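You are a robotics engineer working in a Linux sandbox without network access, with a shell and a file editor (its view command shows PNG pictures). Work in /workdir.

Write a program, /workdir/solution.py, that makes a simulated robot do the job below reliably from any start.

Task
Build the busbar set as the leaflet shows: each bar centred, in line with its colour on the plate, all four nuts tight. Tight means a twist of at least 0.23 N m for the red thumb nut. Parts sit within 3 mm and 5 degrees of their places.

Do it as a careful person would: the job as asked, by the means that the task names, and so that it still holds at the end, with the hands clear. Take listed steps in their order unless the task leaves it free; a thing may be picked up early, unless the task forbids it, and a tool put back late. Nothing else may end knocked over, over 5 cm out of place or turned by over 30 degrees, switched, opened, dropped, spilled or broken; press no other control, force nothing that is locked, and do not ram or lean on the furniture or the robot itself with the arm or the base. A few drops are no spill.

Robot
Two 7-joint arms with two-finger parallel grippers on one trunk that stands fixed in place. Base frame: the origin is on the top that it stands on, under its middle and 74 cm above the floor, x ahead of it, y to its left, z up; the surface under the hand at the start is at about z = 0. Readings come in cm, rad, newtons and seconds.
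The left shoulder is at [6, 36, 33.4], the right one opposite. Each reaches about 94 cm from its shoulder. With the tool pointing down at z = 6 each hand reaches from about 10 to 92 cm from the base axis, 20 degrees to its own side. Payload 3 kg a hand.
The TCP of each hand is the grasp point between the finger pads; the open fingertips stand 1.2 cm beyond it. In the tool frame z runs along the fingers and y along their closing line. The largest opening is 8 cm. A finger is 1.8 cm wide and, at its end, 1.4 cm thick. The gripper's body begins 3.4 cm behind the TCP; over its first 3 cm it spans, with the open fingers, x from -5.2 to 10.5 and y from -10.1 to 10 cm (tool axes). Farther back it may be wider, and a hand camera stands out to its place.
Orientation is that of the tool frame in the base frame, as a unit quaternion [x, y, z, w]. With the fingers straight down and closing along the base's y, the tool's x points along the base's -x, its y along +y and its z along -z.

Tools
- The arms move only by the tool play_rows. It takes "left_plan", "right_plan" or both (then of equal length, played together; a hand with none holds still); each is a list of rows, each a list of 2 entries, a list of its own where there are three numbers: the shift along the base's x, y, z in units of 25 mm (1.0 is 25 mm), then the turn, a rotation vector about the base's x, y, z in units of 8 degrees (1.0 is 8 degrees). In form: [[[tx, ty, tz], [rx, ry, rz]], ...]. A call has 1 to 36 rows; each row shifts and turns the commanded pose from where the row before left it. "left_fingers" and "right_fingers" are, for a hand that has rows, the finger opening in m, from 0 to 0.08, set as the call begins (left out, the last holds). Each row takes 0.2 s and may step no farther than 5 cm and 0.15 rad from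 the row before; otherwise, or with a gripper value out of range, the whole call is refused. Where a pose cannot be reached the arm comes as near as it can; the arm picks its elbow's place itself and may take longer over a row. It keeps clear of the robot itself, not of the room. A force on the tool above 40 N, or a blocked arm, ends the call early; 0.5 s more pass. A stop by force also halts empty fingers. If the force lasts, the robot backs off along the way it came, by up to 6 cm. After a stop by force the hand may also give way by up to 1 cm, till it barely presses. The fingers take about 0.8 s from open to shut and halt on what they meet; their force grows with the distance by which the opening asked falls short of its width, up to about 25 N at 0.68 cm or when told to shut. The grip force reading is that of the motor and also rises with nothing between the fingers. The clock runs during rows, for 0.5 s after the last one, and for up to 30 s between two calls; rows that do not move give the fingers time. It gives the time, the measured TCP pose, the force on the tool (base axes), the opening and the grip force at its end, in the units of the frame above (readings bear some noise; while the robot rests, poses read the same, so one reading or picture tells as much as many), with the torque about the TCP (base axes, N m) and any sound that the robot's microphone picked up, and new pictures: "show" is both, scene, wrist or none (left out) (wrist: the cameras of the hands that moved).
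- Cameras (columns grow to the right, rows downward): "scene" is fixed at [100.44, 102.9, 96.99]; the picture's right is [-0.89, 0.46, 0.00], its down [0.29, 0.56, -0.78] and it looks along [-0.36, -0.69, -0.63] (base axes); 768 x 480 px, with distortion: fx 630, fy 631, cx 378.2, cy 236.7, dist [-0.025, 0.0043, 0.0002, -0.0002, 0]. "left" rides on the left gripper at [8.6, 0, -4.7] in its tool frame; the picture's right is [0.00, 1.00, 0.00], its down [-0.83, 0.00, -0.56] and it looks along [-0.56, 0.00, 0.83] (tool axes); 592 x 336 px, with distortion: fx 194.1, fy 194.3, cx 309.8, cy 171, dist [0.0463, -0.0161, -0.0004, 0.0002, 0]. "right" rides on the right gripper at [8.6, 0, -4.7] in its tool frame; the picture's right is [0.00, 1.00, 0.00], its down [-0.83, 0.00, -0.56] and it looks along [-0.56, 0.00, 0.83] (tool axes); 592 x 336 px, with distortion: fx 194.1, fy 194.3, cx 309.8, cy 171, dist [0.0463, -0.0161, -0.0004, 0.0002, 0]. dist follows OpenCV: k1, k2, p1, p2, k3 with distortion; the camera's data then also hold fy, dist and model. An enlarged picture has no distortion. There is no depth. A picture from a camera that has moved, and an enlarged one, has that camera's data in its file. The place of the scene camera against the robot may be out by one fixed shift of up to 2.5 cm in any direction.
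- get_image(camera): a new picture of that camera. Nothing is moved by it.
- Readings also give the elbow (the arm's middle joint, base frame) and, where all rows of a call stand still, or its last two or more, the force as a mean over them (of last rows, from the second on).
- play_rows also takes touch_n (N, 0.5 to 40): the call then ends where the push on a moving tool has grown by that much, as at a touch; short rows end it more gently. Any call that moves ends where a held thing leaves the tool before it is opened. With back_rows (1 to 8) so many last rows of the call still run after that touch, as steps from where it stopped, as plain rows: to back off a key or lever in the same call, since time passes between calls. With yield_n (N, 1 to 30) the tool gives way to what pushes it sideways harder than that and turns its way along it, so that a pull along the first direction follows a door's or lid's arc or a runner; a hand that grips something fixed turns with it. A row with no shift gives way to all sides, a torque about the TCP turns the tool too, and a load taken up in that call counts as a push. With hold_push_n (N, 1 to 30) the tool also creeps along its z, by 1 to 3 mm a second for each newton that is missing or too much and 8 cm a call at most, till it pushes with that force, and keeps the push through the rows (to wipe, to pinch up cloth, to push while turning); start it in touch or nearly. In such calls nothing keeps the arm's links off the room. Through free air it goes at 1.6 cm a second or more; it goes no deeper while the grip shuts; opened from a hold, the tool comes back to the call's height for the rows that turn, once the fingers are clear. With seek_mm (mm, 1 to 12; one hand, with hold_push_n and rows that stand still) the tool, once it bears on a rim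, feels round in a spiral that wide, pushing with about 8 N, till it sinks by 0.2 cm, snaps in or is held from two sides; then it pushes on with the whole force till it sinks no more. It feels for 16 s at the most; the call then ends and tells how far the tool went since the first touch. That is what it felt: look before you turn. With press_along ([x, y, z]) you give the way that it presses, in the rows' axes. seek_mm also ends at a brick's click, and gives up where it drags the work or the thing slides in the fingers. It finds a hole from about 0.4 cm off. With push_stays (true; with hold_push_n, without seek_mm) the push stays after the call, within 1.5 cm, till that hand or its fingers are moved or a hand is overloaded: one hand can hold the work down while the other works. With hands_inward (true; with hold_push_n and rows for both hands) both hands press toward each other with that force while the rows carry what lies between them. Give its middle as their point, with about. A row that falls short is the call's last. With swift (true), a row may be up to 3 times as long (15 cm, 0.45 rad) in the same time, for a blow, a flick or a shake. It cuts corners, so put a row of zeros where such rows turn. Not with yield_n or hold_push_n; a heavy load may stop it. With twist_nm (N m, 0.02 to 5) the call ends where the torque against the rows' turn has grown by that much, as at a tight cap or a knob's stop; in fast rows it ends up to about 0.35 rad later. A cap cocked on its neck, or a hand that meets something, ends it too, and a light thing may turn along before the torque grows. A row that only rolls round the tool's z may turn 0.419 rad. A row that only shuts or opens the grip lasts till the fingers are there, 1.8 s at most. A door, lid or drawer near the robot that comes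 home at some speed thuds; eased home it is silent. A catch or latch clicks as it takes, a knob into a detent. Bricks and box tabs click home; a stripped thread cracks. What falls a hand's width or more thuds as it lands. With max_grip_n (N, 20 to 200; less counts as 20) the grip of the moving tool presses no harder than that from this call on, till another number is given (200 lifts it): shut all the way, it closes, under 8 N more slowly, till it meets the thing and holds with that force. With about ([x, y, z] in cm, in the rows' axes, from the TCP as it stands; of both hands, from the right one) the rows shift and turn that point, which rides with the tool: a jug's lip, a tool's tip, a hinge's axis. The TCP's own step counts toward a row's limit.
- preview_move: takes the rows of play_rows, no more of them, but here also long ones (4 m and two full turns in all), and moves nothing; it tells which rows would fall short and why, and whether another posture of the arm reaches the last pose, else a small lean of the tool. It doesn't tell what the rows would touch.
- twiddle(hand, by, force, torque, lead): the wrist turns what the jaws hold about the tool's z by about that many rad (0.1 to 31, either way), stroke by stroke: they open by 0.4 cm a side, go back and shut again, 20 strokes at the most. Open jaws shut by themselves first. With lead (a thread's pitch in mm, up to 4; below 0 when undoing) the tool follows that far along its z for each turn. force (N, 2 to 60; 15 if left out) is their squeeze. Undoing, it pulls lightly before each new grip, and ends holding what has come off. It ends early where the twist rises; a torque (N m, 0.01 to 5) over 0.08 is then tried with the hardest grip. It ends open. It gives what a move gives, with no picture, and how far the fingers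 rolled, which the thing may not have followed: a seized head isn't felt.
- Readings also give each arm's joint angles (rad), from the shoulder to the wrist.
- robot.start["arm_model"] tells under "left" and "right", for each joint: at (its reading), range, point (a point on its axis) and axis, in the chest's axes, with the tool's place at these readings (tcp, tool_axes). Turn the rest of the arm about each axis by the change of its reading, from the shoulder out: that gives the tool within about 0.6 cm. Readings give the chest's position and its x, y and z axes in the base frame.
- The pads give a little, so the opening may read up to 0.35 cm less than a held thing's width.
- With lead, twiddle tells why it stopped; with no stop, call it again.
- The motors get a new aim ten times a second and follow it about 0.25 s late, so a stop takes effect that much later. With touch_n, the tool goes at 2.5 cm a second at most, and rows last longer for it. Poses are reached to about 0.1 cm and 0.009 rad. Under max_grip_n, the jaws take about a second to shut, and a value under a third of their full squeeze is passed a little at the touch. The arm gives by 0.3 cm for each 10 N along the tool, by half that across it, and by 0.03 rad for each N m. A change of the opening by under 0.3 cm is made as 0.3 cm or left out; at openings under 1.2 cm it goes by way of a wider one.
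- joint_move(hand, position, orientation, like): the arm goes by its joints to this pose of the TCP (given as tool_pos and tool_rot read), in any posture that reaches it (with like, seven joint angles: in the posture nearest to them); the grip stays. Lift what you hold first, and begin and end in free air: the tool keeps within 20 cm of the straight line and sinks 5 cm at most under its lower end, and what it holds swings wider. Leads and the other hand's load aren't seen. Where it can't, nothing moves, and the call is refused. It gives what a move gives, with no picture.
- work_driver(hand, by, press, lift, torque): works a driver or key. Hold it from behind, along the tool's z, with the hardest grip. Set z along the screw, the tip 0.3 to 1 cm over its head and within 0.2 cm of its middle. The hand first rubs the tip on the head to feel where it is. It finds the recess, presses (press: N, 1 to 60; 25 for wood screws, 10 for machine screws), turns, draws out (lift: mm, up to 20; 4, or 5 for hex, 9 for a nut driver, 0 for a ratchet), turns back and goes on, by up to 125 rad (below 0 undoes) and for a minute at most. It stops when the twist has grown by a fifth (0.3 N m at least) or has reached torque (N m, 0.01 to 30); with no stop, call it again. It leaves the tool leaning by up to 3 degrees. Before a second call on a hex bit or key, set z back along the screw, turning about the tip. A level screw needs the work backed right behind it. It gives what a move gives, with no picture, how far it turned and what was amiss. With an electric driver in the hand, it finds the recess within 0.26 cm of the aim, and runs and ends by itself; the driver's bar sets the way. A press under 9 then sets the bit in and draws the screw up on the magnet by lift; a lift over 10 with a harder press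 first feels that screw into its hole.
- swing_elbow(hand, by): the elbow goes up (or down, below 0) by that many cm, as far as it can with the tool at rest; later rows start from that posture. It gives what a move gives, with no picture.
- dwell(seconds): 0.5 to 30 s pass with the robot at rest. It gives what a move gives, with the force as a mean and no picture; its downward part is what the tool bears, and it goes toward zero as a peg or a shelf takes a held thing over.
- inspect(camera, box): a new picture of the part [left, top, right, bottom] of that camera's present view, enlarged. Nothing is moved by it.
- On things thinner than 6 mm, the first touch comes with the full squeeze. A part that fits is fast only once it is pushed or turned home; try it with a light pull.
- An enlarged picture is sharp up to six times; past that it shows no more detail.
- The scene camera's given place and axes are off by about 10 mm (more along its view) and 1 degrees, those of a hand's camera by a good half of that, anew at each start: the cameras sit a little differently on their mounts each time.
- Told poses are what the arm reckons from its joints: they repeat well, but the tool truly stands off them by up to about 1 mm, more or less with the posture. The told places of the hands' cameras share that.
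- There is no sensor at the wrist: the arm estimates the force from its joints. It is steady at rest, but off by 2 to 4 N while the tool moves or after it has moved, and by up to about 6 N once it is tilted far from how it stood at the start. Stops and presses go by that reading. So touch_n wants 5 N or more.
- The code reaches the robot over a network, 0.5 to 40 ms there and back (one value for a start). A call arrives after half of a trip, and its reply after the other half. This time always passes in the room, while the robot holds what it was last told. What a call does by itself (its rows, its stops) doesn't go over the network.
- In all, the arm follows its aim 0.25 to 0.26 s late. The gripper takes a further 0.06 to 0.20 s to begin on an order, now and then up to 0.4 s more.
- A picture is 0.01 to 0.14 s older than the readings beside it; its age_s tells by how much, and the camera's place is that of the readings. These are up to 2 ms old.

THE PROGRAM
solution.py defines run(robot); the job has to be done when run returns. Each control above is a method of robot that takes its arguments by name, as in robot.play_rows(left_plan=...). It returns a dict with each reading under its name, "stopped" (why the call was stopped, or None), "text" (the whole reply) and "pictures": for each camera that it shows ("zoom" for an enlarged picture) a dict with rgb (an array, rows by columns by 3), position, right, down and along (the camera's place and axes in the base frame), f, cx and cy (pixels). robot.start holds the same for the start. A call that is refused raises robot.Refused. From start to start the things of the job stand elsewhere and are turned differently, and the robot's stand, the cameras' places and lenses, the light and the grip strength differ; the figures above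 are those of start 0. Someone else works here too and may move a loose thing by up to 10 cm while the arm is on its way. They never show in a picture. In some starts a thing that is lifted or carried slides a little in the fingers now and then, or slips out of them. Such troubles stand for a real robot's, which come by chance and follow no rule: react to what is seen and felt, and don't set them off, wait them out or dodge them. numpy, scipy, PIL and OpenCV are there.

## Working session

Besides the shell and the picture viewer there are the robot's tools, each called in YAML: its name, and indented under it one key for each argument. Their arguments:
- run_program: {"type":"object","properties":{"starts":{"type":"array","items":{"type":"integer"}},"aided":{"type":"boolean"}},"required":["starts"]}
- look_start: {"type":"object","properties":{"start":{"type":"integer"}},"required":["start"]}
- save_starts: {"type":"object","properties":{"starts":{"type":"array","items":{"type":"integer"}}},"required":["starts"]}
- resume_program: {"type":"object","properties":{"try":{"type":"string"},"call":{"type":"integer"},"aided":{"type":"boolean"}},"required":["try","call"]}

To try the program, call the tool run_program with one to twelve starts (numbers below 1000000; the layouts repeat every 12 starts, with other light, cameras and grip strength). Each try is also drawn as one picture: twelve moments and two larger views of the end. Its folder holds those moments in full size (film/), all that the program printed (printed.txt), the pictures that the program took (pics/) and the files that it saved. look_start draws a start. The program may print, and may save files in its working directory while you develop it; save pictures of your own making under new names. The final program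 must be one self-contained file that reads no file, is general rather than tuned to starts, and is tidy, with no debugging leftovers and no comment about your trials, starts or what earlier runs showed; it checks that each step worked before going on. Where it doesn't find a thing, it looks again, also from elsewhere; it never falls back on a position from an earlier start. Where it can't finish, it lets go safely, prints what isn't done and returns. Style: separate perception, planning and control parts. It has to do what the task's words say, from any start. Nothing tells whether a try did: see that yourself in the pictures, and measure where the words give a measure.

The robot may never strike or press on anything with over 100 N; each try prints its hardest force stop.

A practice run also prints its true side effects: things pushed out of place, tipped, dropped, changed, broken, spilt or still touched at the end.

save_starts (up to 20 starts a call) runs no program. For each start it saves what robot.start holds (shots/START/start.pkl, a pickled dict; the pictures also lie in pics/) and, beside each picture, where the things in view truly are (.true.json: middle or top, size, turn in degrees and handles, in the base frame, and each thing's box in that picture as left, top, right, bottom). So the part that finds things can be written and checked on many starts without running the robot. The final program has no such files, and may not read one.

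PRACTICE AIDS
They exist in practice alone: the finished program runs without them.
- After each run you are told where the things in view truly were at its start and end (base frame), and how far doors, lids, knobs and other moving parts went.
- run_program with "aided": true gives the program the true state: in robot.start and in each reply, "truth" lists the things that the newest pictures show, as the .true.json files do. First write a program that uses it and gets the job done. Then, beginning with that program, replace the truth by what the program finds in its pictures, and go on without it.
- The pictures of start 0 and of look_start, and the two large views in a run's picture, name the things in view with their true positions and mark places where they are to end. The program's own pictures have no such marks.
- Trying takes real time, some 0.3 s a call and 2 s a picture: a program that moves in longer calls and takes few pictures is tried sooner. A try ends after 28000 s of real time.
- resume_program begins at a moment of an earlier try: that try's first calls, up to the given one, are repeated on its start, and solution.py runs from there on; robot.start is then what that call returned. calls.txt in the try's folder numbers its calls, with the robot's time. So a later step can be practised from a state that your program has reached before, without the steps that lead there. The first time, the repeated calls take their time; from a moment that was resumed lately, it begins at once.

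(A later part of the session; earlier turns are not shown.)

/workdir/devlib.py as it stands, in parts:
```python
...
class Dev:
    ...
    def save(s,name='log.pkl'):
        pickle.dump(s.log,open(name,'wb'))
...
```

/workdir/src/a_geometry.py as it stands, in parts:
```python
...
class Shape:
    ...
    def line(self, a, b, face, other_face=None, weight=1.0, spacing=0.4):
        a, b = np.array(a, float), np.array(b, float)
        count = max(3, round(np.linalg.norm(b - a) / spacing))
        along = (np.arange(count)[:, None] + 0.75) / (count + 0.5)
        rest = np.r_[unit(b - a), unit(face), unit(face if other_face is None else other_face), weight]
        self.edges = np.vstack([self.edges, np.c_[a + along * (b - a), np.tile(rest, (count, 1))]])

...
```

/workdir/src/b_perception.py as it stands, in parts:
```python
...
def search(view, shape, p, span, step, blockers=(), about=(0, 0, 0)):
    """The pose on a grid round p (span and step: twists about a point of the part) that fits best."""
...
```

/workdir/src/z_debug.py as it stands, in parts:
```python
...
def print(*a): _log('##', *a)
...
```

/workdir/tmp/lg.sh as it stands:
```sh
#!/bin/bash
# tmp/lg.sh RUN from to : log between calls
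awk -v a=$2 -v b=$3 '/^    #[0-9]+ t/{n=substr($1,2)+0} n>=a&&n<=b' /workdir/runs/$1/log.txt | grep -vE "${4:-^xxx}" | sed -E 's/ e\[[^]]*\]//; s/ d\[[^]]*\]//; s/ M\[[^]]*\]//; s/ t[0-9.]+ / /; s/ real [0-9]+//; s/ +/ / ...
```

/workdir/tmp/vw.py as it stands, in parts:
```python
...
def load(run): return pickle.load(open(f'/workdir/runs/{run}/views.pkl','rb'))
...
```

```bash
cd /workdir && tmp/lg.sh 042_start30 255 308 'TRUTH|fit jig' | head -120; grep "fit clamp" runs/042_start30/log.txt | head -30 | cut -c1-80
```

```text
 #258 r (45.01,-48.03,29.97|45.18,-0.09,0.21) w8.01 F[ 2.3 2.7 -1. ] 
 #259 r (44.97,-48.06,29.99|45.18,0.02,0.26) w8.01 F[ 2.4 2. -1.8] 
 #260 l (45.01,29.25,16.03|-88.67,13.72,0.24) w8.01 F[-2. 3. 1.3] 
 view 83 left f185 follow
 fit clamp (40.05,26.66,0.04|92.71,0.01,-0.10) q0.79 c1.63 s1.00
 fit clamp (45.03,30.95,0.02|91.37,0.05,-0.00) q0.91 c1.53 s1.00
 #262 l (45.07,29.29,7.12|-88.87,0.33,-0.16) w3.74 F[0.6 2.4 0.7] 
 view 84 left f198 aim
 fit clamp (45.05,30.95,-0.05|-88.65,-0.07,0.01) q1.00 c1.37 s0.90
 > take call 263 left (45.05,30.95,-0.05|-88.65,-0.07,0.01) hold[1.7 0. 2.2] open3.70 room0.30
 #264 l (45.10,29.28,7.16|-88.38,-0.16,-0.00) w3.74 F[-1.3 1.6 1.5] 
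 #265 l (45.16,29.23,2.18|-88.38,-0.16,-0.00) w3.74 F[-1.5 1.6 1.2] 
 #266 l (45.14,29.22,2.19|-88.38,-0.16,-0.00) w2.75 F[-1.7 2.2 1.6] 
 #267 l (45.10,29.24,4.66|-88.38,-0.16,-0.00) w2.75 F[-0.7 2.4 -1.2] 
 > insert call 267 right clamp
 #268 l (43.97,-9.93,12.23|179.77,0.11,0.11) w2.75 F[ 0.1 1.3 -0.8] 
 > look_at_held call 268
 view 85 left f185 look_at_held
 fit clamp (45.72,-9.95,10.02|179.71,0.28,0.18) q1.00 c1.25 s0.73
 fit clamp (45.72,-9.95,10.01|179.71,0.24,0.17) q1.00 c1.25 s0.73
 hold (1.72,-0.00,2.21|0.09,-0.18,-0.03)
 #270 l (43.96,-9.93,10.78|179.89,0.11,0.11) w2.75 F[-3. 2.1 0.3] 
 > align call 270 
 > look_at_held call 270
 view 86 left f185 look_at_held
 fit clamp (45.69,-9.95,8.56|179.74,0.25,0.16) q0.99 c1.25 s0.73
 fit clamp (45.69,-9.95,8.56|179.74,0.24,0.16) q0.99 c1.25 s0.73
 hold (1.72,0.00,2.22|0.10,-0.18,-0.03)
 #272 l (43.94,-9.94,6.48|179.89,0.00,0.11) w2.75 F[-1.5 3.6 -0.1] 
 > release call 272
 #273 l (43.95,-9.95,6.37|179.89,-0.46,-0.23) w3.56 F[-1.8 0.9 0.8] 
 #274 l (44.00,-9.92,9.44|179.89,-0.46,-0.23) w3.56 F[-0.1 1.3 -0.5] 
 > confirm call 274 right clamp
 > measure call 274 right clamp
 #275 l (43.96,-9.95,15.94|179.65,14.25,-0.04) w7.96 F[-2.5 1.8 0. ] 
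 view 87 left f185 measure
 fit clamp (45.69,-9.99,4.38|-0.27,-0.05,-0.11) q0.82 c1.50 s1.00
 fit clamp (45.72,-9.98,4.38|-0.25,2.19,-0.11) q0.81 c1.49 s1.00
 offset (-0.03,-0.01,0.05|-0.07,-0.03,0.01)
## right clamp: 0.6 mm from its place
===== fill call 276 left clamp right (26.89,-70.69,0.00|-0.13,-0.01,0.21) hold[1.7 0. 2.2] open4.10 room0.30
 > make_room call 276 right (26.89,-70.69,0.00|-0.13,-0.01,0.21) hold[1.7 0. 2.2] open4.10 room0.30
 > approach call 276 right (26.89,-70.69,0.00|-0.13,-0.01,0.21) hold[1.7 0. 2.2] open4.10 room0.30
 #277 l (45.00,48.09,29.97|-44.92,0.12,-0.30) w7.96 F[-2.2 1.3 0. ] 
 #278 l (45.00,48.06,29.97|-45.03,0.17,-0.19) w7.96 F[-2.4 1. 0.1] 
 #279 r (28.58,-70.66,15.97|-0.12,13.89,-0.01) w8.01 F[ 2.7 3. -2. ] 
 view 88 right f185 follow
## left clamp: the clamp is not where it was seen; trying again
 > recover call 280 
 > search_round call 280 
 #281 r (44.06,-58.01,19.02|-0.02,19.81,-0.12) w8.01 F[ 1.9 1.2 -0.2] 
 view 89 right f185 look_round
 #283 r (44.05,-58.00,19.01|0.16,20.15,0.26) w8.01 F[ 2.2 0.9 -1.6] 
 view 90 right f185 look_round
 #285 r (43.98,-57.98,18.97|90.07,19.95,-0.07) w8.01 F[ 3.9 1.5 -0.4] 
 view 91 right f185 look_round
 fallen (32.47,-73.70,0.24|89.88,-0.01,-0.06) q0.55 c0.98 s1.00
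 fallen (33.05,-72.76,2.04|89.82,0.25,-0.01) q0.53 c1.18 s1.00
 fallen (29.51,-71.52,-1.24|108.77,0.03,89.99) q0.42 c1.04 s1.00
 #287 r (44.00,-58.03,19.01|-0.04,19.70,-0.24) w8.01 F[ 1.8 2.6 -0.7] 
 view 92 right f469 look_round
 #289 r (43.93,-57.97,19.00|0.14,20.15,0.14) w8.01 F[ 1. 1.2 -1.3] 
 view 93 right f467 look_round
 #291 r (44.04,-57.98,19.05|89.86,20.03,-0.35) w8.01 F[ 2.9 0.4 -1.5] 
 view 94 right f240 look_round
 fallen (33.34,-75.70,1.42|90.01,0.12,90.23) q0.66 c1.12 s1.00
 fallen (32.68,-71.47,6.07|89.27,0.21,90.06) q0.36 c1.01 s1.00
===== fill call 292 left clamp right (33.34,-75.70,1.42|-89.99,-0.12,-90.23) hold[-3. -0.5 1. ] open3.30 room0.30
 > make_room call 292 right (33.34,-75.70,1.42|-89.99,-0.12,-90.23) hold[-3. -0.5 1. ] open3.30 room0.30
 > approach call 292 right (33.34,-75.70,1.42|-89.99,-0.12,-90.23) hold[-3. -0.5 1. ] open3.30 room0.30
 #293 r (34.41,-72.73,10.25|-90.16,-0.00,-0.32) w3.32 F[0.4 2.7 2.2] STOP stopped in row 32 : the force on the tool passed its limit at 268 N (the readings are from after
## left clamp: the hand did not get over the clamp; trying again
 > recover call 293 
 > search_round call 293 
 #294 r (44.05,-57.97,18.93|0.04,20.15,0.24) w8.01 F[ 2.1 1.6 -2.8] ['stops so far: 1, the hardest at 268 N']
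 view 95 right f185 look_round
 #296 r (43.94,-58.02,19.06|-0.12,19.81,-0.02) w8.01 F[ 2.1 1.4 -2.3] ['stops so far: 1, the hardest at 268 N']
 view 96 right f185 look_round
 #298 r (44.04,-58.00,18.97|90.35,19.95,-0.35) w8.01 F[ 2. 0.7 -1. ] ['stops so far: 1, the hardest at 268 N']
 view 97 right f185 look_round
 fallen (33.31,-71.72,1.34|89.89,-0.01,90.03) q0.67 c1.00 s0.65
 fallen (27.11,-71.24,0.56|89.70,6.63,32.15) q0.30 c1.20 s1.00
 #300 r (43.99,-57.99,18.95|-0.08,20.17,0.22) w8.01 F[ 2.1 3.7 -0.4] ['stops so far: 1, the hardest at 268 N']
 view 98 right f480 look_round
 #302 r (43.99,-57.99,18.95|-0.08,20.17,0.22) w8.01 F[ 2. 3.8 -0.3] ['stops so far: 1, the hardest at 268 N']
 view 99 right f480 look_round
 #304 r (43.95,-58.01,19.04|90.08,19.87,0.01) w8.01 F[ 2.6 1.2 -1.2] ['stops so far: 1, the hardest at 268 N']
 view 100 right f242 look_round
 fallen (33.46,-71.42,2.25|90.00,-0.02,90.11) q0.59 c1.12 s1.00
 fallen (32.27,-71.60,-2.01|90.67,-0.07,0.02) q0.39 c0.98 s0.68
 fallen (34.01,-71.74,7.64|88.46,-0.88,0.72) q0.38 c1.07 s0.72
===== fill call 305 left clamp right (33.34,-75.70,1.42|-89.99,-0.12,-90.23) hold[-3. -0.5 1. ] open3.30 room0.30
 > make_room call 305 right (33.34,-75.70,1.42|-89.99,-0.12,-90.23) hold[-3. -0.5 1. ] open3.30 room0.30
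 > approach call 305 right (33.34,-75.70,1.42|-89.99,-0.12,-90.23) hold[-3. -0.5 1. ] open3.30 room0.30
 #306 r (34.38,-72.75,10.23|-90.00,0.08,-0.57) w3.34 F[1.6 2.7 0.9] STOP stopped in row 32 : the force on the tool passed its limit at 176 N (the readings are from after 
## left clamp: the hand did not get over the clamp; trying again
 > recover call 306 
 > search_round call 306 
 #307 r (44.10,-58.02,18.98|0.24,20.17,0.04) w8.01 F[ 1.2 0.9 -1.2] ['stops so far: 2, the hardest at 268 N']
 view 101 right f185 look_round
      fit clamp (40.14,26.61,0.03|92.82,0.09,0.05) q0.93 c1.09 s0.97 e[0.04 0.03
      fit clamp (45.15,30.89,0.02|91.38,0.10,-0.00) q0.86 c1.38 s1.00 e[0.05 0.0
      fit clamp (40.30,23.45,0.05|92.66,-0.06,0.04) q0.61 c0.90 s0.94 e[0.04 0.0
      fit clamp (40.01,26.63,-0.03|92.71,-0.05,-0.01) q0.91 c1.63 s1.00 e[0.03 0
      fit clamp (45.00,30.94,-0.03|91.38,0.01,0.09) q0.91 c1.57 s1.00 e[0.02 0.0
      fit clamp (40.28,20.91,0.02|92.70,-0.01,-0.00) q0.56 c1.34 s1.00 e[0.08 0.
      fit clamp (39.89,29.16,0.01|92.66,0.02,-0.01) q0.61 c1.38 s1.00 e[0.04 0.0
      fit clamp (44.92,34.14,-0.01|91.42,0.01,0.07) q0.58 c1.33 s1.00 e[0.05 0.0
      fit clamp (34.53,5.62,0.07|91.08,0.15,0.01) q0.53 c0.73 s0.96 e[0.08 0.02 
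      fit clamp (45.06,28.35,-0.01|91.37,-0.01,0.06) q0.59 c1.32 s1.00 e[0.05 0.
      fit clamp (55.92,-9.34,0.05|89.87,-0.06,0.00) q0.61 c1.11 s1.00 e[0.03 0.0
      fit clamp (48.09,12.53,-0.05|-0.27,-0.02,-0.15) q0.63 c0.81 s0.75 e[0.03 0
      fit clamp (47.96,-16.30,-0.06|-0.38,0.02,-0.10) q0.55 c0.97 s0.78 e[0.03 0
      fit clamp (43.97,-16.28,-0.06|0.11,0.01,-0.11) q0.58 c0.90 s0.78 e[0.03 0.
      fit clamp (55.06,-8.95,0.01|90.55,-0.03,0.03) q0.53 c0.93 s0.65 e[0.1  0.0
      fit clamp (26.89,-70.69,0.00|-0.13,-0.01,0.21) q0.60 c1.21 s1.00 e[0.03 0.
      fit clamp (32.86,-69.71,0.00|89.50,0.08,0.02) q0.55 c0.93 s1.00 e[0.07 0.0
      fit clamp (40.05,26.66,0.04|92.71,0.01,-0.10) q0.79 c1.63 s1.00 e[0.03 0.0
      fit clamp (45.03,30.95,0.02|91.37,0.05,-0.00) q0.91 c1.53 s1.00 e[0.02 0.0
      fit clamp (45.05,30.95,-0.05|-88.65,-0.07,0.01) q1.00 c1.37 s0.90 e[0.01 0
      fit clamp (45.72,-9.95,10.02|179.71,0.28,0.18) q1.00 c1.25 s0.73 e[0.01 0.
      fit clamp (45.72,-9.95,10.01|179.71,0.24,0.17) q1.00 c1.25 s0.73 e[0.01 0.
      fit clamp (45.69,-9.95,8.56|179.74,0.25,0.16) q0.99 c1.25 s0.73 e[0.01 0.0
      fit clamp (45.69,-9.95,8.56|179.74,0.24,0.16) q0.99 c1.25 s0.73 e[0.01 0.0
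      fit clamp (45.69,-9.99,4.38|-0.27,-0.05,-0.11) q0.82 c1.50 s1.00 e[0.01 0.
      fit clamp (45.72,-9.98,4.38|-0.25,2.19,-0.11) q0.81 c1.49 s1.00 e[0.02 0.0
```

```bash
cd /workdir && ls shots | tr '\n' ' '; ls shots/0 shots/0/pics; cat mont.py | head -30; cat src/z_debug.py; ls runs | tail -30 | tr '\n' ' '; df -h /workdir | tail -1; nproc; free -g | head -2
```

```text
0 1 10 11 12 13 14 15 16 17 18 19 2 20 21 22 23 3 4 5 6 7 8 9 shots/0:
pics
start.pkl

shots/0/pics:
000_left.json
000_left.png
000_left.true.json
000_right.json
000_right.png
000_right.true.json
000_scene.json
000_scene.png
000_scene.true.json
import sys
from PIL import Image
out=sys.argv[1]; cols=int(sys.argv[2]); fs=sys.argv[3:]
ims=[Image.open(f).convert('RGB') for f in fs]
w=max(i.width for i in ims); h=max(i.height for i in ims)
rows=(len(ims)+cols-1)//cols
W=Image.new('RGB',(w*cols,h*rows))
for k,i in enumerate(ims): W.paste(i,((k%cols)*w,(k//cols)*h))
W.save(out)


# ---------------- debug layer (never in the final program) ----------------
import pickle as _pk, re as _re, sys as _sys, time as _time, builtins as _bi, traceback as _tb
np.set_printoptions(precision=2, suppress=True, linewidth=200)
_VIEWS = []
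_LOG = open('log.txt', 'w')
_T0 = _time.time()
def _log(*a): _bi.print(*a, file=_LOG, flush=True)
def print(*a): _log('##', *a)
DEBUG = print
def _p(p): return f"({p[0,3]:.2f},{p[1,3]:.2f},{p[2,3]:.2f}|" + ",".join(f"{a:.2f}" for a in Rotation.from_matrix(p[:3,:3]).as_euler('ZYX',degrees=True)) + ")"
def _f(f): return f"{_p(f.pose)} q{f.quality:.2f} c{f.colour:.2f} s{f.seen:.2f} e{f.error[:3]}"
_oi = View.__init__
def _vi(self, picture, mount, balance, blockers=()):
    _oi(self, picture, mount, balance, blockers); self.n = len(_VIEWS)
    d = {k: v for k, v in picture.items() if k != 'rgb'}
    d.update(jpg=cv2.imencode('.jpg', picture['rgb'], [cv2.IMWRITE_JPEG_QUALITY, 97, cv2.IMWRITE_JPEG_SAMPLING_FACTOR, cv2.IMWRITE_JPEG_SAMPLING_FACTOR_444])[1], mount=mount.copy(), balance=np.array(balance), fits=[])
    _VIEWS.append(d)
View.__init__ = _vi
_ol = Arm.look
def _look(self, points=None):
    v = _ol(self, points); _VIEWS[-1].update(hand=self.side, tool=self.pose.copy(), opening=self.opening, time=self.reply['time'], by=_sys._getframe(1).f_code.co_name)
    _log(f"    view {v.n} {self.side} f{v.focal:.0f} noise {v.noise:.1f} {_VIEWS[-1]['by']}"); return v
Arm.look = _look
_orf = refine
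def refine(views, shape, p, doubt, blockers=(), *a, **k):
    f = _orf(views, shape, p, doubt, blockers, *a, **k)
    for v in views: _VIEWS[v.n]['fits'].append(dict(shape=shape.name, start=p, pose=f.pose, q=f.quality, c=f.colour, s=f.seen, e=f.error, blockers=[tuple(b) for b in blockers]))
    st = [x.name for x in _tb.extract_stack(limit=5)]
    if ('locate' not in st and 'fit_any_way' not in st) or merit(f) > (0.5 if 'locate' in st else 2): _log(f"      fit {shape.name} {_f(f)} d{untwist(inverse(p) @ f.pose) * [1,1,1,57.3,57.3,57.3]}")
    return f
_olf = locate_fallen
def locate_fallen(*a):
    r = _olf(*a)
    for f in r[:3]: _log(f"      fallen {_f(f)}")
    return r
_ot = Arm.take
def _take(self, reply):
    ok = _ot(self, reply)
    extra = [l for l in reply['text'].split('\n') if not l.startswith(('left_', 'right_', 'left joints', 'right joints', 'time', 'chest', 'stopped in', 'truth'))]
    st = _re.sub(r'\(\w+ hand\)|; the commanded pose.*', '', reply['stopped'] or '').replace('the force on the tool changed by as much as was asked', 'TOUCH')
    _log(f"    #{_N[0]} t{reply['time']:.1f} {self.side[0]} {_p(self.pose @ FLIP)} w{self.opening:.2f} F{self.force} M{np.array(reply[self.side + '_wrist_torque'])} {'' if self.posture is PLAIN and reply[self.side + '_elbow'][2] > 48 else str(np.array(self.joints)) + ' EL' + str(reply[self.side + '_elbow'])} {'STOP ' + st if st else ''} {extra or ''}")
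    return ok
Arm.take = _take
_N = [0]; _TRUE = []
class _Robot:
    def __init__(self, r): self._r = r; self.start = r.start; self.Refused = r.Refused; self._truth(r.start)
    def _truth(self, rep):
        t = rep.get('truth')
        if isinstance(t, dict): t = t.get('things') or [x for v in t.values() for x in (v['things'] if isinstance(v, dict) else v)]
        for x in t or []:
            k = (x['name'], tuple(x.get('centre', ())), x.get('yaw'), x.get('tilt'))
            if k not in _TRUE: _TRUE.append(k); _log('        TRUTH', *k)
    def __getattr__(self, n):
        def call(**k):
            _N[0] += 1
            try: rep = getattr(self._r, n)(**k)
            except self.Refused as e: _log('REFUSED', n, e); raise
            self._truth(rep); return rep
        return call
_SH = {s.name: s for s in [JIG, LEAFLET, RACK, COLUMN, *GRIPS]}
class _P(_pk.Pickler):
    def persistent_id(self, o):
        if isinstance(o, Shape): return ('shape', o.name)
        if isinstance(o, Posture): return ('posture', ([PLAIN] + TUCKED).index(o))
        if isinstance(o, _Robot): return ('robot',)
        if isinstance(o, type) and globals().get(o.__name__) is o: return ('cls', o.__name__)
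def _dump(job, name):
    try:
        with open(name, 'wb') as f: _P(f).dump(job)
    except Exception as e: _log('DUMP FAILED', e)
def _restore(robot, name):
    class U(_pk.Unpickler):
        def persistent_load(self, i): return _SH[i[1]] if i[0] == 'shape' else ([PLAIN] + TUCKED)[i[1]] if i[0] == 'posture' else robot if i[0] == 'robot' else globals()[i[1]]
    job = U(open(name, 'rb')).load()
    for a in job.arms: a.take(robot.start)
    return job
def _wrap(cls, name):
    o = getattr(cls, name)
    def w(self, *a, **k):
        if name in ('fill', 'tighten_all'): _dump(self, f'state{_N[0]}.pkl'); _save()
        d = [f"{x.arm.side} {_p(x.part.pose)} hold{x.hold[:3,3]} open{x.opening:.2f} room{x.room:.2f}" if isinstance(x, Grasp) else x.name if isinstance(x, Seat) else '' for x in a]
        _log(f"{'=====' if name == 'fill' else '  >'} {name} call {_N[0]} real {_time.time() - _T0:.0f}", *d)
        r = o(self, *a, **k)
        if name == 'measure' and r is not None: _log('      offset', _p(r))
        if name == 'look_at_held': _log('      hold', _p(self.held.hold @ FLIP))
        return r
    setattr(cls, name, w)
for _n in ('fill', 'approach', 'take', 'insert', 'align', 'release', 'confirm', 'look_at_held', 'tighten', 'nudge', 'run_down', 'recover', 'hand_over', 'put_down', 'search_round', 'make_room', 'tighten_all', 'review', 'measure'):
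    if hasattr(Job, _n): _wrap(Job, _n)
def _save(): _pk.dump(_VIEWS, open('views.pkl', 'wb'))
_orun = run
def _main(robot): _orun(robot)
def run(robot):
    try: _main(_Robot(robot))
    except Exception: _log(_tb.format_exc()); _bi.print(_tb.format_exc()[-200:])
    finally:
        _save(); _LOG.close()
        _bi.print(''.join([l for l in open('log.txt') if l.startswith('##')][-1:])[-150:], f'real {_time.time() - _T0:.0f}')
034_start8 035_start3 035_start5 035_start8 036_start3 036_start5 037_start3 038_start3 039_start24 039_start25 039_start26 039_start27 039_start28 039_start29 039_start30 039_start31 039_start32 039_start33 039_start34 039_start35 040_start34 041_start34 042_start25 042_start27 042_start28 042_start30 042_start32 042_start33 042_start36 042_start37 /dev/vda        252G  4.6G   77G   6% /
2
               total        used        free      shared  buff/cache   available
Mem:               3           0           3           0           0           3
```

save_starts:
  starts: [500,501,502,503,504,505,506,507,508,509,510,511,512,513,514,515,516,517,518,519]

```text
shots/500: start.pkl, pics/000_scene.true.json, pics/000_right.true.json, pics/000_left.true.json
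shots/501: start.pkl, pics/000_scene.true.json, pics/000_right.true.json, pics/000_left.true.json
shots/502: start.pkl, pics/000_scene.true.json, pics/000_right.true.json, pics/000_left.true.json
shots/503: start.pkl, pics/000_scene.true.json, pics/000_right.true.json, pics/000_left.true.json
shots/504: start.pkl, pics/000_scene.true.json, pics/000_right.true.json, pics/000_left.true.json
shots/505: start.pkl, pics/000_scene.true.json, pics/000_right.true.json, pics/000_left.true.json
shots/506: start.pkl, pics/000_scene.true.json, pics/000_right.true.json, pics/000_left.true.json
shots/507: start.pkl, pics/000_scene.true.json, pics/000_right.true.json, pics/000_left.true.json
shots/508: start.pkl, pics/000_scene.true.json, pics/000_right.true.json, pics/000_left.true.json
shots/509: start.pkl, pics/000_scene.true.json, pics/000_right.true.json, pics/000_left.true.json
shots/510: start.pkl, pics/000_scene.true.json, pics/000_right.true.json, pics/000_left.true.json
shots/511: start.pkl, pics/000_scene.true.json, pics/000_right.true.json, pics/000_left.true.json
shots/512: start.pkl, pics/000_scene.true.json, pics/000_right.true.json, pics/000_left.true.json
shots/513: start.pkl, pics/000_scene.true.json, pics/000_right.true.json, pics/000_left.true.json
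shots/514: start.pkl, pics/000_scene.true.json, pics/000_right.true.json, pics/000_left.true.json
shots/515: start.pkl, pics/000_scene.true.json, pics/000_right.true.json, pics/000_left.true.json
shots/516: start.pkl, pics/000_scene.true.json, pics/000_right.true.json, pics/000_left.true.json
shots/517: start.pkl, pics/000_scene.true.json, pics/000_right.true.json, pics/000_left.true.json
shots/518: start.pkl, pics/000_scene.true.json, pics/000_right.true.json, pics/000_left.true.json
shots/519: start.pkl, pics/000_scene.true.json, pics/000_right.true.json, pics/000_left.true.json
```

```bash
cd /workdir; cat > tmp/top.py <<'E'
import sys,pickle,numpy as np,cv2
from PIL import Image
ims=[]
for s in sys.argv[1:]:
    st=pickle.load(open(f'/workdir/shots/{s}/start.pkl','rb')); p=st['pictures']['scene']
    R=np.array([p[k] for k in('right','down','along')]); c=np.array(p['position'])
    ys=np.arange(90,-90,-.45); xs=np.arange(85,-5,-.45)
    P=np.stack([*np.meshgrid(xs,ys,indexing='ij'),np.zeros((len(xs),len(ys)))],-1)
    L=(P-c)@R.T; uv=(np.array([p['cx'],p['cy']])+p['f']*L[...,:2]/L[...,2:]).astype(np.float32)
    im=cv2.remap(np.array(p['rgb']),uv[...,0],uv[...,1],cv2.INTER_LINEAR)
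    for y in(-60,60): cv2.line(im,(int((90-y)/.45),0),(int((90-y)/.45),200),(255,0,255),1)
    cv2.putText(im,f"{s} L{int(s)%12}",(2,12),0,.45,(255,255,0),1)
    ims.append(im)
while len(ims)%4: ims.append(ims[0]*0)
Image.fromarray(np.vstack([np.hstack(ims[i:i+4]) for i in range(0,len(ims),4)])).save('/workdir/tmp/m.png')
E
python3 tmp/top.py $(seq 500 519)
```

```text
(no output)
```

View /workdir/tmp/m.png

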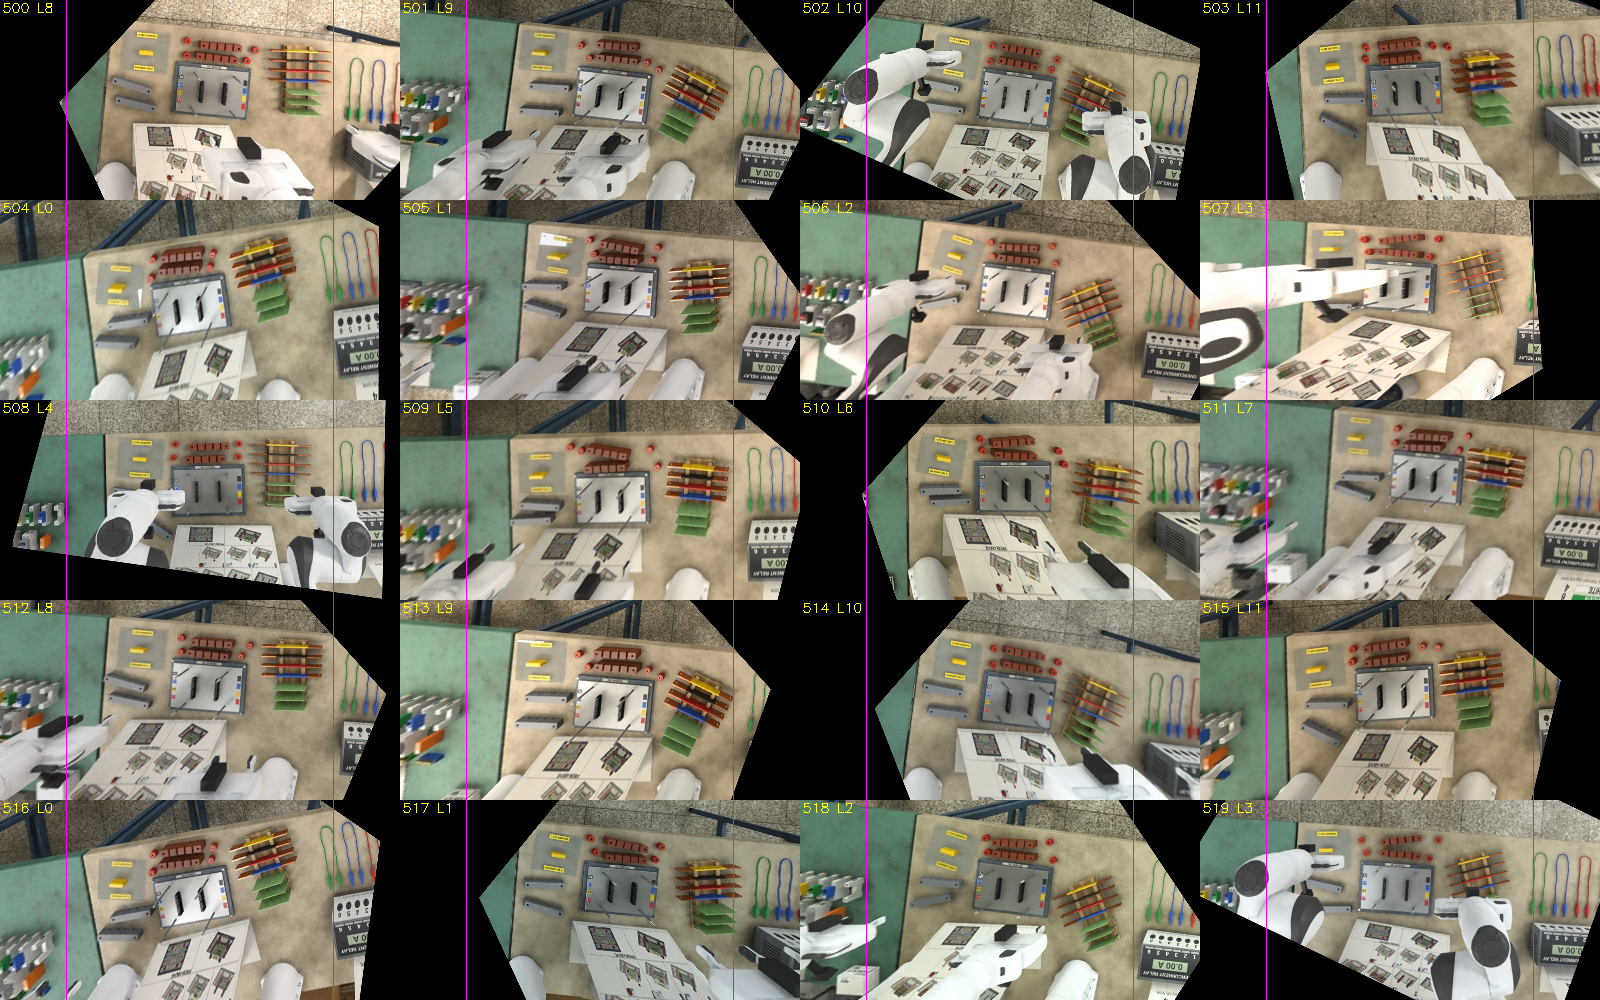

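```bash
cd /workdir && n=$(grep -B12 "fingers missed" runs/042_start33/log.txt | grep -oE "#[0-9]+ t" | head -1 | tr -dc 0-9); tmp/lg.sh 042_start33 $((n-4)) $((n+20)) 'fit jig' | head -50; echo; grep -h "ends" runs/042_start*/log.txt | python3 -c "
import sys,re,numpy as np
a=np.array([[float(x) for x in re.findall(r'-?\d+\.\d*',l)] for l in sys.stdin]); d=a[:,1]-a[:,0]
print(len(a),'d',np.percentile(d,[0,2,10,50,90,98,100]).round(2),'q',np.percentile(a[:,2],[0,2,10,50]).round(2),'c',np.percentile(a[:,3],[0,2,10,50]).round(2),'mid',np.percentile(abs(a[:,:2].mean(1)),[50,90,100]).round(2))"; grep -c "> nudge" runs/042_start*/log.txt; grep -h "bears" runs/042_start*/log.txt | awk '{printf "%s ",$5} NR%4==0{print ""}'; for k in aim follow measure sight_nut look_at_held; do echo $k; grep -h -A1 -E "view .* $k\$" runs/04[2]_start*/log.txt runs/039*/log.txt | grep -E "fit " | python3 -c "
import sys,re,numpy as np,collections
D=collections.defaultdict(list)
for l in sys.stdin:
    m=re.search(r'fit (.*?) \(.* q(\S+) c(\S+) s(\S+)',l); D[m[1]].append([float(m[i]) for i in(2,3,4)])
print('; '.join(f'{k} n{len(v)} q{np.sort(np.array(v)[:,0])[:2]} c{min(x[1] for x in v)}' for k,v in D.items()))"; done
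```

```text
 #263 r (44.97,-48.07,29.97|45.13,-0.21,-0.09) w8.00 F[-1.6 -2.1 -0.2] 
 #264 r (44.97,-48.06,29.97|45.13,-0.21,-0.09) w8.00 F[-2.7 -0.3 -0.3] 
 #265 l (35.84,21.54,15.96|-93.59,13.99,0.05) w8.00 F[-0.2 -1. -0.2] 
 view 81 left f185 follow
 fit clamp (35.97,23.15,-0.03|86.33,0.01,0.00) q0.97 c1.69 s1.00
 fit clamp (46.91,19.00,0.03|86.80,0.04,-0.00) q0.95 c1.15 s0.77
 fit clamp (35.78,20.08,-0.02|86.42,-0.00,-0.01) q0.53 c1.40 s1.00
 #267 l (35.86,21.37,7.28|-93.65,-0.24,0.09) w4.09 F[-0.1 0.9 -0.1] 
 view 82 left f198 aim
 fit clamp (35.96,23.13,-0.02|-93.66,-0.08,0.01) q1.00 c1.69 s0.90
 > take call 268 left (35.96,23.13,-0.02|-93.66,-0.08,0.01) hold[1.7 0. 2.2] open4.10 room0.30
 #269 l (35.86,21.37,7.27|-93.73,-0.24,0.09) w4.09 F[-0.1 0.9 -0.1] 
 TRUTH grey clamp (40.8, 19.2, 1.0) 176.0 0
 #270 l (35.91,21.46,2.19|-93.73,-0.24,0.09) w4.09 F[-0.9 -0.9 0.2] 
 #271 l (35.89,21.47,2.16|-93.73,0.08,-0.08) w0.00 F[-0.9 -1.5 0.1] 
 #272 l (35.89,21.47,2.15|-93.73,0.08,-0.08) w4.06 F[-0.9 -1.5 0.1] 
 #273 l (35.94,21.49,5.16|-93.73,0.16,-0.01) w4.06 F[-0.1 0.4 -0.8] 
## right clamp: the fingers missed the clamp; trying again
 > recover call 273 
 > search_round call 273 
 #274 l (43.91,30.48,19.02|0.06,19.81,0.36) w7.97 F[ 0.1 -1.5 0.4] 
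 view 83 left f185 look_round
 #276 l (44.05,12.44,19.05|-0.16,20.04,-0.26) w7.97 F[ 0.2 -0.3 -0.3] 
 view 84 left f185 look_round
 #278 l (44.00,15.52,18.93|-90.30,20.11,-0.30) w7.97 F[ 0.4 -0.8 -1.8] 
 view 85 left f185 look_round
 fallen (40.83,19.23,-0.08|86.32,-0.01,-0.00) q0.95 c1.70 s1.00
 fallen (48.23,13.79,0.59|84.12,6.11,-96.57) q0.64 c1.11 s0.43
 fallen (26.99,4.97,0.81|67.34,-23.04,-66.94) q0.42 c0.69 s0.49
 #280 l (43.99,28.27,19.01|0.54,20.03,0.45) w7.97 F[ 0.1 -0.2 0.4] 
 view 86 left f551 look_round
 #282 l (43.96,10.20,19.01|0.24,19.81,0.04) w7.97 F[ 0.3 -0.3 -0.2] 
 view 87 left f548 look_round
 #284 l (47.92,13.23,18.96|-90.56,20.44,-0.35) w7.97 F[-1.1 -1. 0. ] 
 view 88 left f302 look_round
 fallen (40.84,19.24,-0.08|86.33,-0.06,0.03) q0.89 c1.70 s1.00
 fallen (40.44,19.32,-2.04|86.19,-0.59,-0.17) q0.27 c1.70 s1.00
 fallen (47.23,15.75,-0.38|87.33,-1.44,-10.08) q0.57 c1.03 s0.47
===== fill call 285 right clamp left (46.91,19.00,0.03|-93.20,-0.04,0.00) hold[1.7 0. 2.2] open4.10 room0.30
 > make_room call 285 left (46.91,19.00,0.03|-93.20,-0.04,0.00) hold[1.7 0. 2.2] open4.10 room0.30
 > approach call 285 left (46.91,19.00,0.03|-93.20,-0.04,0.00) hold[1.7 0. 2.2] open4.10 room0.30
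 #286 l (46.72,17.36,16.05|-92.92,13.97,0.13) w7.97 F[ 0.7 -1.6 1.1] 
 view 89 left f185 follow
 fit clamp (40.85,19.21,-0.01|86.28,-0.00,0.07) q0.83 c1.70 s1.00
 fit clamp (46.98,18.95,-0.02|86.82,-0.01,-0.01) q0.91 c1.70 s1.00
 fit clamp (46.71,14.40,0.01|86.64,0.02,0.01) q0.58 c1.48 s1.00

111 d [-0.14 -0.14 -0.12 -0.08 -0.04 -0.02 -0.02] q [0.65 0.68 0.73 0.91] c [0.44 0.54 0.63 0.8 ] mid [0.05 0.12 0.23]
runs/042_start25/log.txt:1
runs/042_start27/log.txt:1
runs/042_start28/log.txt:0
runs/042_start30/log.txt:1
runs/042_start32/log.txt:0
runs/042_start33/log.txt:0
runs/042_start36/log.txt:2
runs/042_start37/log.txt:1
0.40 0.38 0.40 0.43 
0.57 0.55 0.56 0.55 
w2.92 0.43 0.52 0.49 
0.50 w2.79 w2.78 0.36 
0.41 0.34 0.32 w2.78 
w2.78 0.25 0.25 0.34 
0.31 w2.77 0.46 0.48 
0.49 0.45 w2.77 w2.87 
0.52 0.51 0.53 0.59 
aim
support n31 q[0.32 0.36] c0.0; red bar n14 q[0.91 0.94] c0.65; yellow bar n14 q[0.91 0.92] c0.65; blue bar n14 q[0.94 0.97] c0.65; black bar n15 q[0.82 0.84] c0.44; barrier n45 q[0.75 0.78] c0.52; clamp n30 q[0.36 0.47] c0.0; shroud n13 q[0.98 0.98] c0.96; nut n52 q[0.87 0.87] c0.86
follow
support n31 q[0.8  0.81] c0.93; red bar n14 q[1. 1.] c0.7; yellow bar n14 q[1. 1.] c0.7; blue bar n14 q[0.97 0.99] c0.9; black bar n15 q[0.87 0.88] c0.65; barrier n45 q[0.71 0.79] c0.74; clamp n30 q[0.79 0.83] c1.18; shroud n13 q[0.95 0.97] c1.0; nut n48 q[0.5  0.51] c0.8
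measure
jig n232 q[0.69 0.73] c0.17; red bar n15 q[0.84 0.84] c0.83; yellow bar n17 q[0.67 0.74] c0.44; blue bar n19 q[0.66 0.7 ] c0.56; black bar n15 q[0.65 0.8 ] c0.66; barrier n45 q[0.71 0.72] c0.5
sight_nut
nut n676 q[0.83 0.83] c0.3
look_at_held
support n73 q[0.9  0.91] c0.5; red bar n33 q[0.74 0.75] c0.76; yellow bar n38 q[0.79 0.79] c0.76; blue bar n37 q[0.79 0.8 ] c0.76; black bar n37 q[0.79 0.8 ] c0.63; barrier n113 q[0.64 0.65] c0.75; clamp n66 q[0.91 0.92] c1.24; shroud n31 q[0.97 0.98] c0.99; nut n118 q[0.89 0.9 ] c0.38
```

```bash
cd /workdir && for d in runs/042_start*; do echo $d $(grep -h "^## nut .: bears" $d/log.txt | awk '{printf "%s ",$5}'); done; grep -h "bears" runs/042_start*/log.txt | grep -v "^##" | head -2 | cut -c90-500; python3 tmp/nuts.py 042 33 | cut -c1-200 | tail -60
```

```text
runs/042_start25 0.40 0.38 0.40 0.43
runs/042_start27 0.57 0.55 0.56 0.55
runs/042_start28 0.43 0.52 0.49 0.50
runs/042_start30
runs/042_start32 0.36 0.41 0.34 0.32
runs/042_start33 0.25 0.25 0.34 0.31
runs/042_start36 0.46 0.48 0.49 0.45
runs/042_start37 0.52 0.51 0.53 0.59
15 -0.02]  STOP stopped in row 3 : it sank and bears again, or is held from two sides ['the left tool went since the first touch: [-0.07, 0.03, -0.42]']
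0.02]  STOP stopped in row 3 : it sank and bears again, or is held from two sides ['the right tool went since the first touch: [-0.15, -0.04, -5.02]']
042_start33 grip 20.1
   1 | -451:13/4(14) -346:14/7(15) -242:4/-3(14) -137:8/-0(14) -57:25/15(20) | -34:23/13(23) -30:25/12(4) | -8:29/19(24) -4:28/16(4) | 0:25/13(3)
   2 | -211:-1/-8(16) -106:7/-4(14) -17:8/1(-1) -10:21/17(7) | -5:28/13(5) | -2:27/13(3) | 0:25/6(2)
   3 | -472:5/-1(15) -366:8/3(15) -262:5/-2(14) -157:8/2(15) -61:23/11(8) | -20:29/14(12) -15:35/23(3) | -7:29/15(9) | 0:34/21(8)
   4 | -190:4/-3(13) -84:12/5(16) -14:21/7(13) | -7:23/14(4) | -3:28/13(5) | 0:31/15(4)
```

```bash
cd /workdir && grep -E "^##     nut (2|4)" runs/042_start33/log.txt | sed -E 's/ +/ /g; s/0\././g' | cut -c1-170; cat tmp/nuts.py; python3 tmp/nuts.py 042 27 32| cut -c1-200; ls runs/042_start33/*.pkl runs/042_start27/*.pkl | xargs -n1 basename | sort -V | tr '\n' ' '; tail -5 runs/042_start33/calls.txt | cut -c1-150; cat exp.py
```

```text
## nut 2 [-.1 -.07 -.12 -.12 -.13 -.17 -.05 -.11 -.06 -.02 -.06 -.04 -.05 -.06] .04 -.01 2.1 15.8 [ .05 .07 .06 .11 -.02 .02 -.01]
## nut 2 [-.12 -.06 -.1 -.1 -.18 -.1 -.1 -.04 -.06 .1 .08 .01 .04 .01] -.02 .07 2.4 14.3 [-.05 -.02 .01 -.1 -.12 -.07 -.14]
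## nut 2 [ .01 .02 -.1 .01 .01 -.05 -.02 . . .05 .08 .08 .06 .01] -.02 .08 19.9 -.8 [-.04 -.07 .02 -.01 .03 -.1 -.1 ]
## nut 2 [.13 .12 .02 .38] -.04 .21 2.3 6.6 [-.05 -.06 -.05 -.07 -.16 -.09 -.07]
## nut 4 [-.16 -.09 -.12 -.12 -.05 .02 -.02 -.01 -.01 .05 .04 -. -.05 -.05] -.02 .04 2.3 13.0 [ .06 -.05 -.18 -.02 .03 .03 . ]
## nut 4 [ .07 -.03 .13 .03 -.01 .03 .05 .11 .05 .13 -.01 .1 .1 .03] -.03 .12 19.4 16.5 [-.06 .04 -.11 -.08 -.07 .02 .02]
## nut 4 [-.07 -.08 -.07 -.03 .07 .03 .08 .1 .1 .23 .3 ] -.02 .21 2.0 13.3 [ . -.03 . .04 . .05 -.07]
## nut 2 [ .19 .25 .07 -.01 .23 .26 .16 .08 .34 .19 -. -.04 .12 .1 ] -.09 .28 19.9 4.9 [ .02 -.12 -.14 -.18 -.05 -.1 -.03]
## nut 4 [.15 .2 .15 .26 .14 .12 .03 .23 .18 .06 .03 .14 .12 .14] -.03 .23 2.1 3.7 [-.09 .01 -.04 -.04 . -.01 -.05]
## nut 2 [ .28 .26 .1 .03 .28 .23 .17 .04 .17 .23 .12 -.13 .27 -.05] -.02 .27 2.4 3.2 [ .06 .01 -.01 .03 -.07 -.06 -.08]
## nut 4 [ .28 .19 .23 .26 .28 .09 .11 -.01 .21 .14 -.02 -.03 .15 .11] -.0 .28 19.7 5.3 [ .04 .01 .03 -.04 -.03 .01 -.04]
## nut 2 [ .15 .23 .18 .01 .11 .3 .14 -.06 -.14 -.05 .02 -.07 -.12 .2 ] .08 .25 19.7 2.3 [ .21 .16 .14 .07 -.02 . -.02]
## nut 4 [.31 .21 .02 .04 .18 .16 .17 .04 .28 .12 .08 .04 .36 .25] -.07 .31 2.2 3.7 [ .05 -.08 -.1 -.12 -.07 -.02 -.12]
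import sys,re,glob,numpy as np
for d in sorted(glob.glob(f'/workdir/runs/{sys.argv[1]}_start*')):
    if len(sys.argv)>2 and d.split('start')[-1] not in sys.argv[2:]: continue
    nuts={}; out={}; pos=None; F=[]
    for l in open(d+'/log.txt'):
        m=re.match(r' +TRUTH red thumb nut \(([-\d.]+), ([-\d.]+), ([-\d.]+)\) ([-\d.]+)',l)
        if m and float(m[3])>7:
            p=np.array([float(m[1]),float(m[2])]); k=next((k for k in nuts if np.linalg.norm(np.array(k)-p)<1),tuple(p))
            y=float(m[4]); o=nuts.get(k,(y,0)); nuts[k]=(y,o[1]+(o[0]-y+180)%360-180)
        m=re.match(r' +#\d+ t[\d.]+ . \(([-\d.]+),([-\d.]+)',l)
        if m: pos=np.array([float(m[1]),float(m[2])])
        if '> tighten ' in l: out.setdefault(l.split()[-1] if l.split()[-1].isdigit() else re.findall(r'nut (\d)',l)[0],[]).append('|')
        m=re.match(r'##     nut (\d) \[(.*?)\] (\S+) (\S+) (\S+) (\S+)',l)
        if m:
            k=min(nuts,key=lambda k:np.linalg.norm(np.array(k)-pos)) if nuts else None
            t=np.array(m[2].split(),float); out[m[1]].append((nuts[k][1] if k else 0,float(m[4]),t[1:].mean() if len(t)>1 else 0,float(m[6]))); F.append(float(m[5]))
    print(d.split('/')[-1],'grip',np.mean(F or [0]).round(1))
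    for n,v in out.items():
        last=[x for x in v if x!='|'][-1][0]
        print('  ',n,' '.join(x if x=='|' else f"{x[0]-last:.0f}:{100*x[1]:.0f}/{100*x[2]:.0f}({x[3]:.0f})" for x in v))
042_start27 grip 38.9
   1 | -515:5/-0(16) -409:6/-3(13) -304:7/-0(18) -199:9/3(13) -102:23/13(8) | -31:45/33(12) -18:50/32(10) -11:52/38(10) -5:55/37(6) | -2:61/38(2) | 0:57/44(2)
   2 | -225:10/3(15) -150:23/11(14) | -47:46/27(13) -27:55/51(20) | -6:53/37(22) -2:56/44(5) | 0:55/38(3)
   3 | -521:1/-9(15) -418:8/-4(12) -312:4/-1(16) -211:8/2(10) -120:14/6(1) -98:25/30(22) | -6:40/16(2) | -2:58/46(3) | 0:56/57(2)
   4 | -205:10/4(16) -100:7/2(16) -31:24/13(6) | -11:56/45(23) | -5:56/38(4) | 0:55/36(3)
042_start32 grip 20.1
   1 | -423:6/-1(16) -318:8/-1(14) -213:5/-0(10) -108:12/4(24) -14:17/7(3) 0:25/19(22) | 0:42/20(2) | 0:36/14(-0)
   2 | -313:10/3(13) -209:15/7(15) -129:20/14(20) | -48:34/16(22) -35:39/20(12) -31:28/14(4) | 0:41/26(2)
   3 | -343:14/6(15) -236:9/2(16) -131:10/4(14) -25:9/-1(18) -2:21/18(23) | -1:29/14(1) | 0:34/19(2)
   4 | -388:12/3(-0) -283:10/4(1) -178:13/4(27) -104:21/11(21) | -24:25/11(4) | 0:32/19(-1)
state34.pkl state34.pkl state54.pkl state55.pkl state75.pkl state80.pkl state96.pkl state99.pkl state117.pkl state120.pkl state136.pkl state153.pkl state157.pkl state172.pkl state190.pkl state194.pkl state215.pkl state226.pkl state248.pkl state262.pkl state281.pkl state285.pkl state305.pkl state329.pkl state346.pkl state350.pkl state367.pkl state367.pkl state386.pkl state388.pkl state405.pkl state407.pkl state428.pkl state428.pkl state451.pkl views.pkl views.pkl 1312 2047.6 s play_rows
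1313 2047.6 s inspect
1314 2049.0 s play_rows
1315 2053.6 s play_rows
1316 2054.3 s joint_move
def _main(robot):
    job=_restore(robot,'/workdir/runs/039_start34/state317.pkl')
    job.review(); job.active=job.arms[1]; job.review()
    print('end')
```

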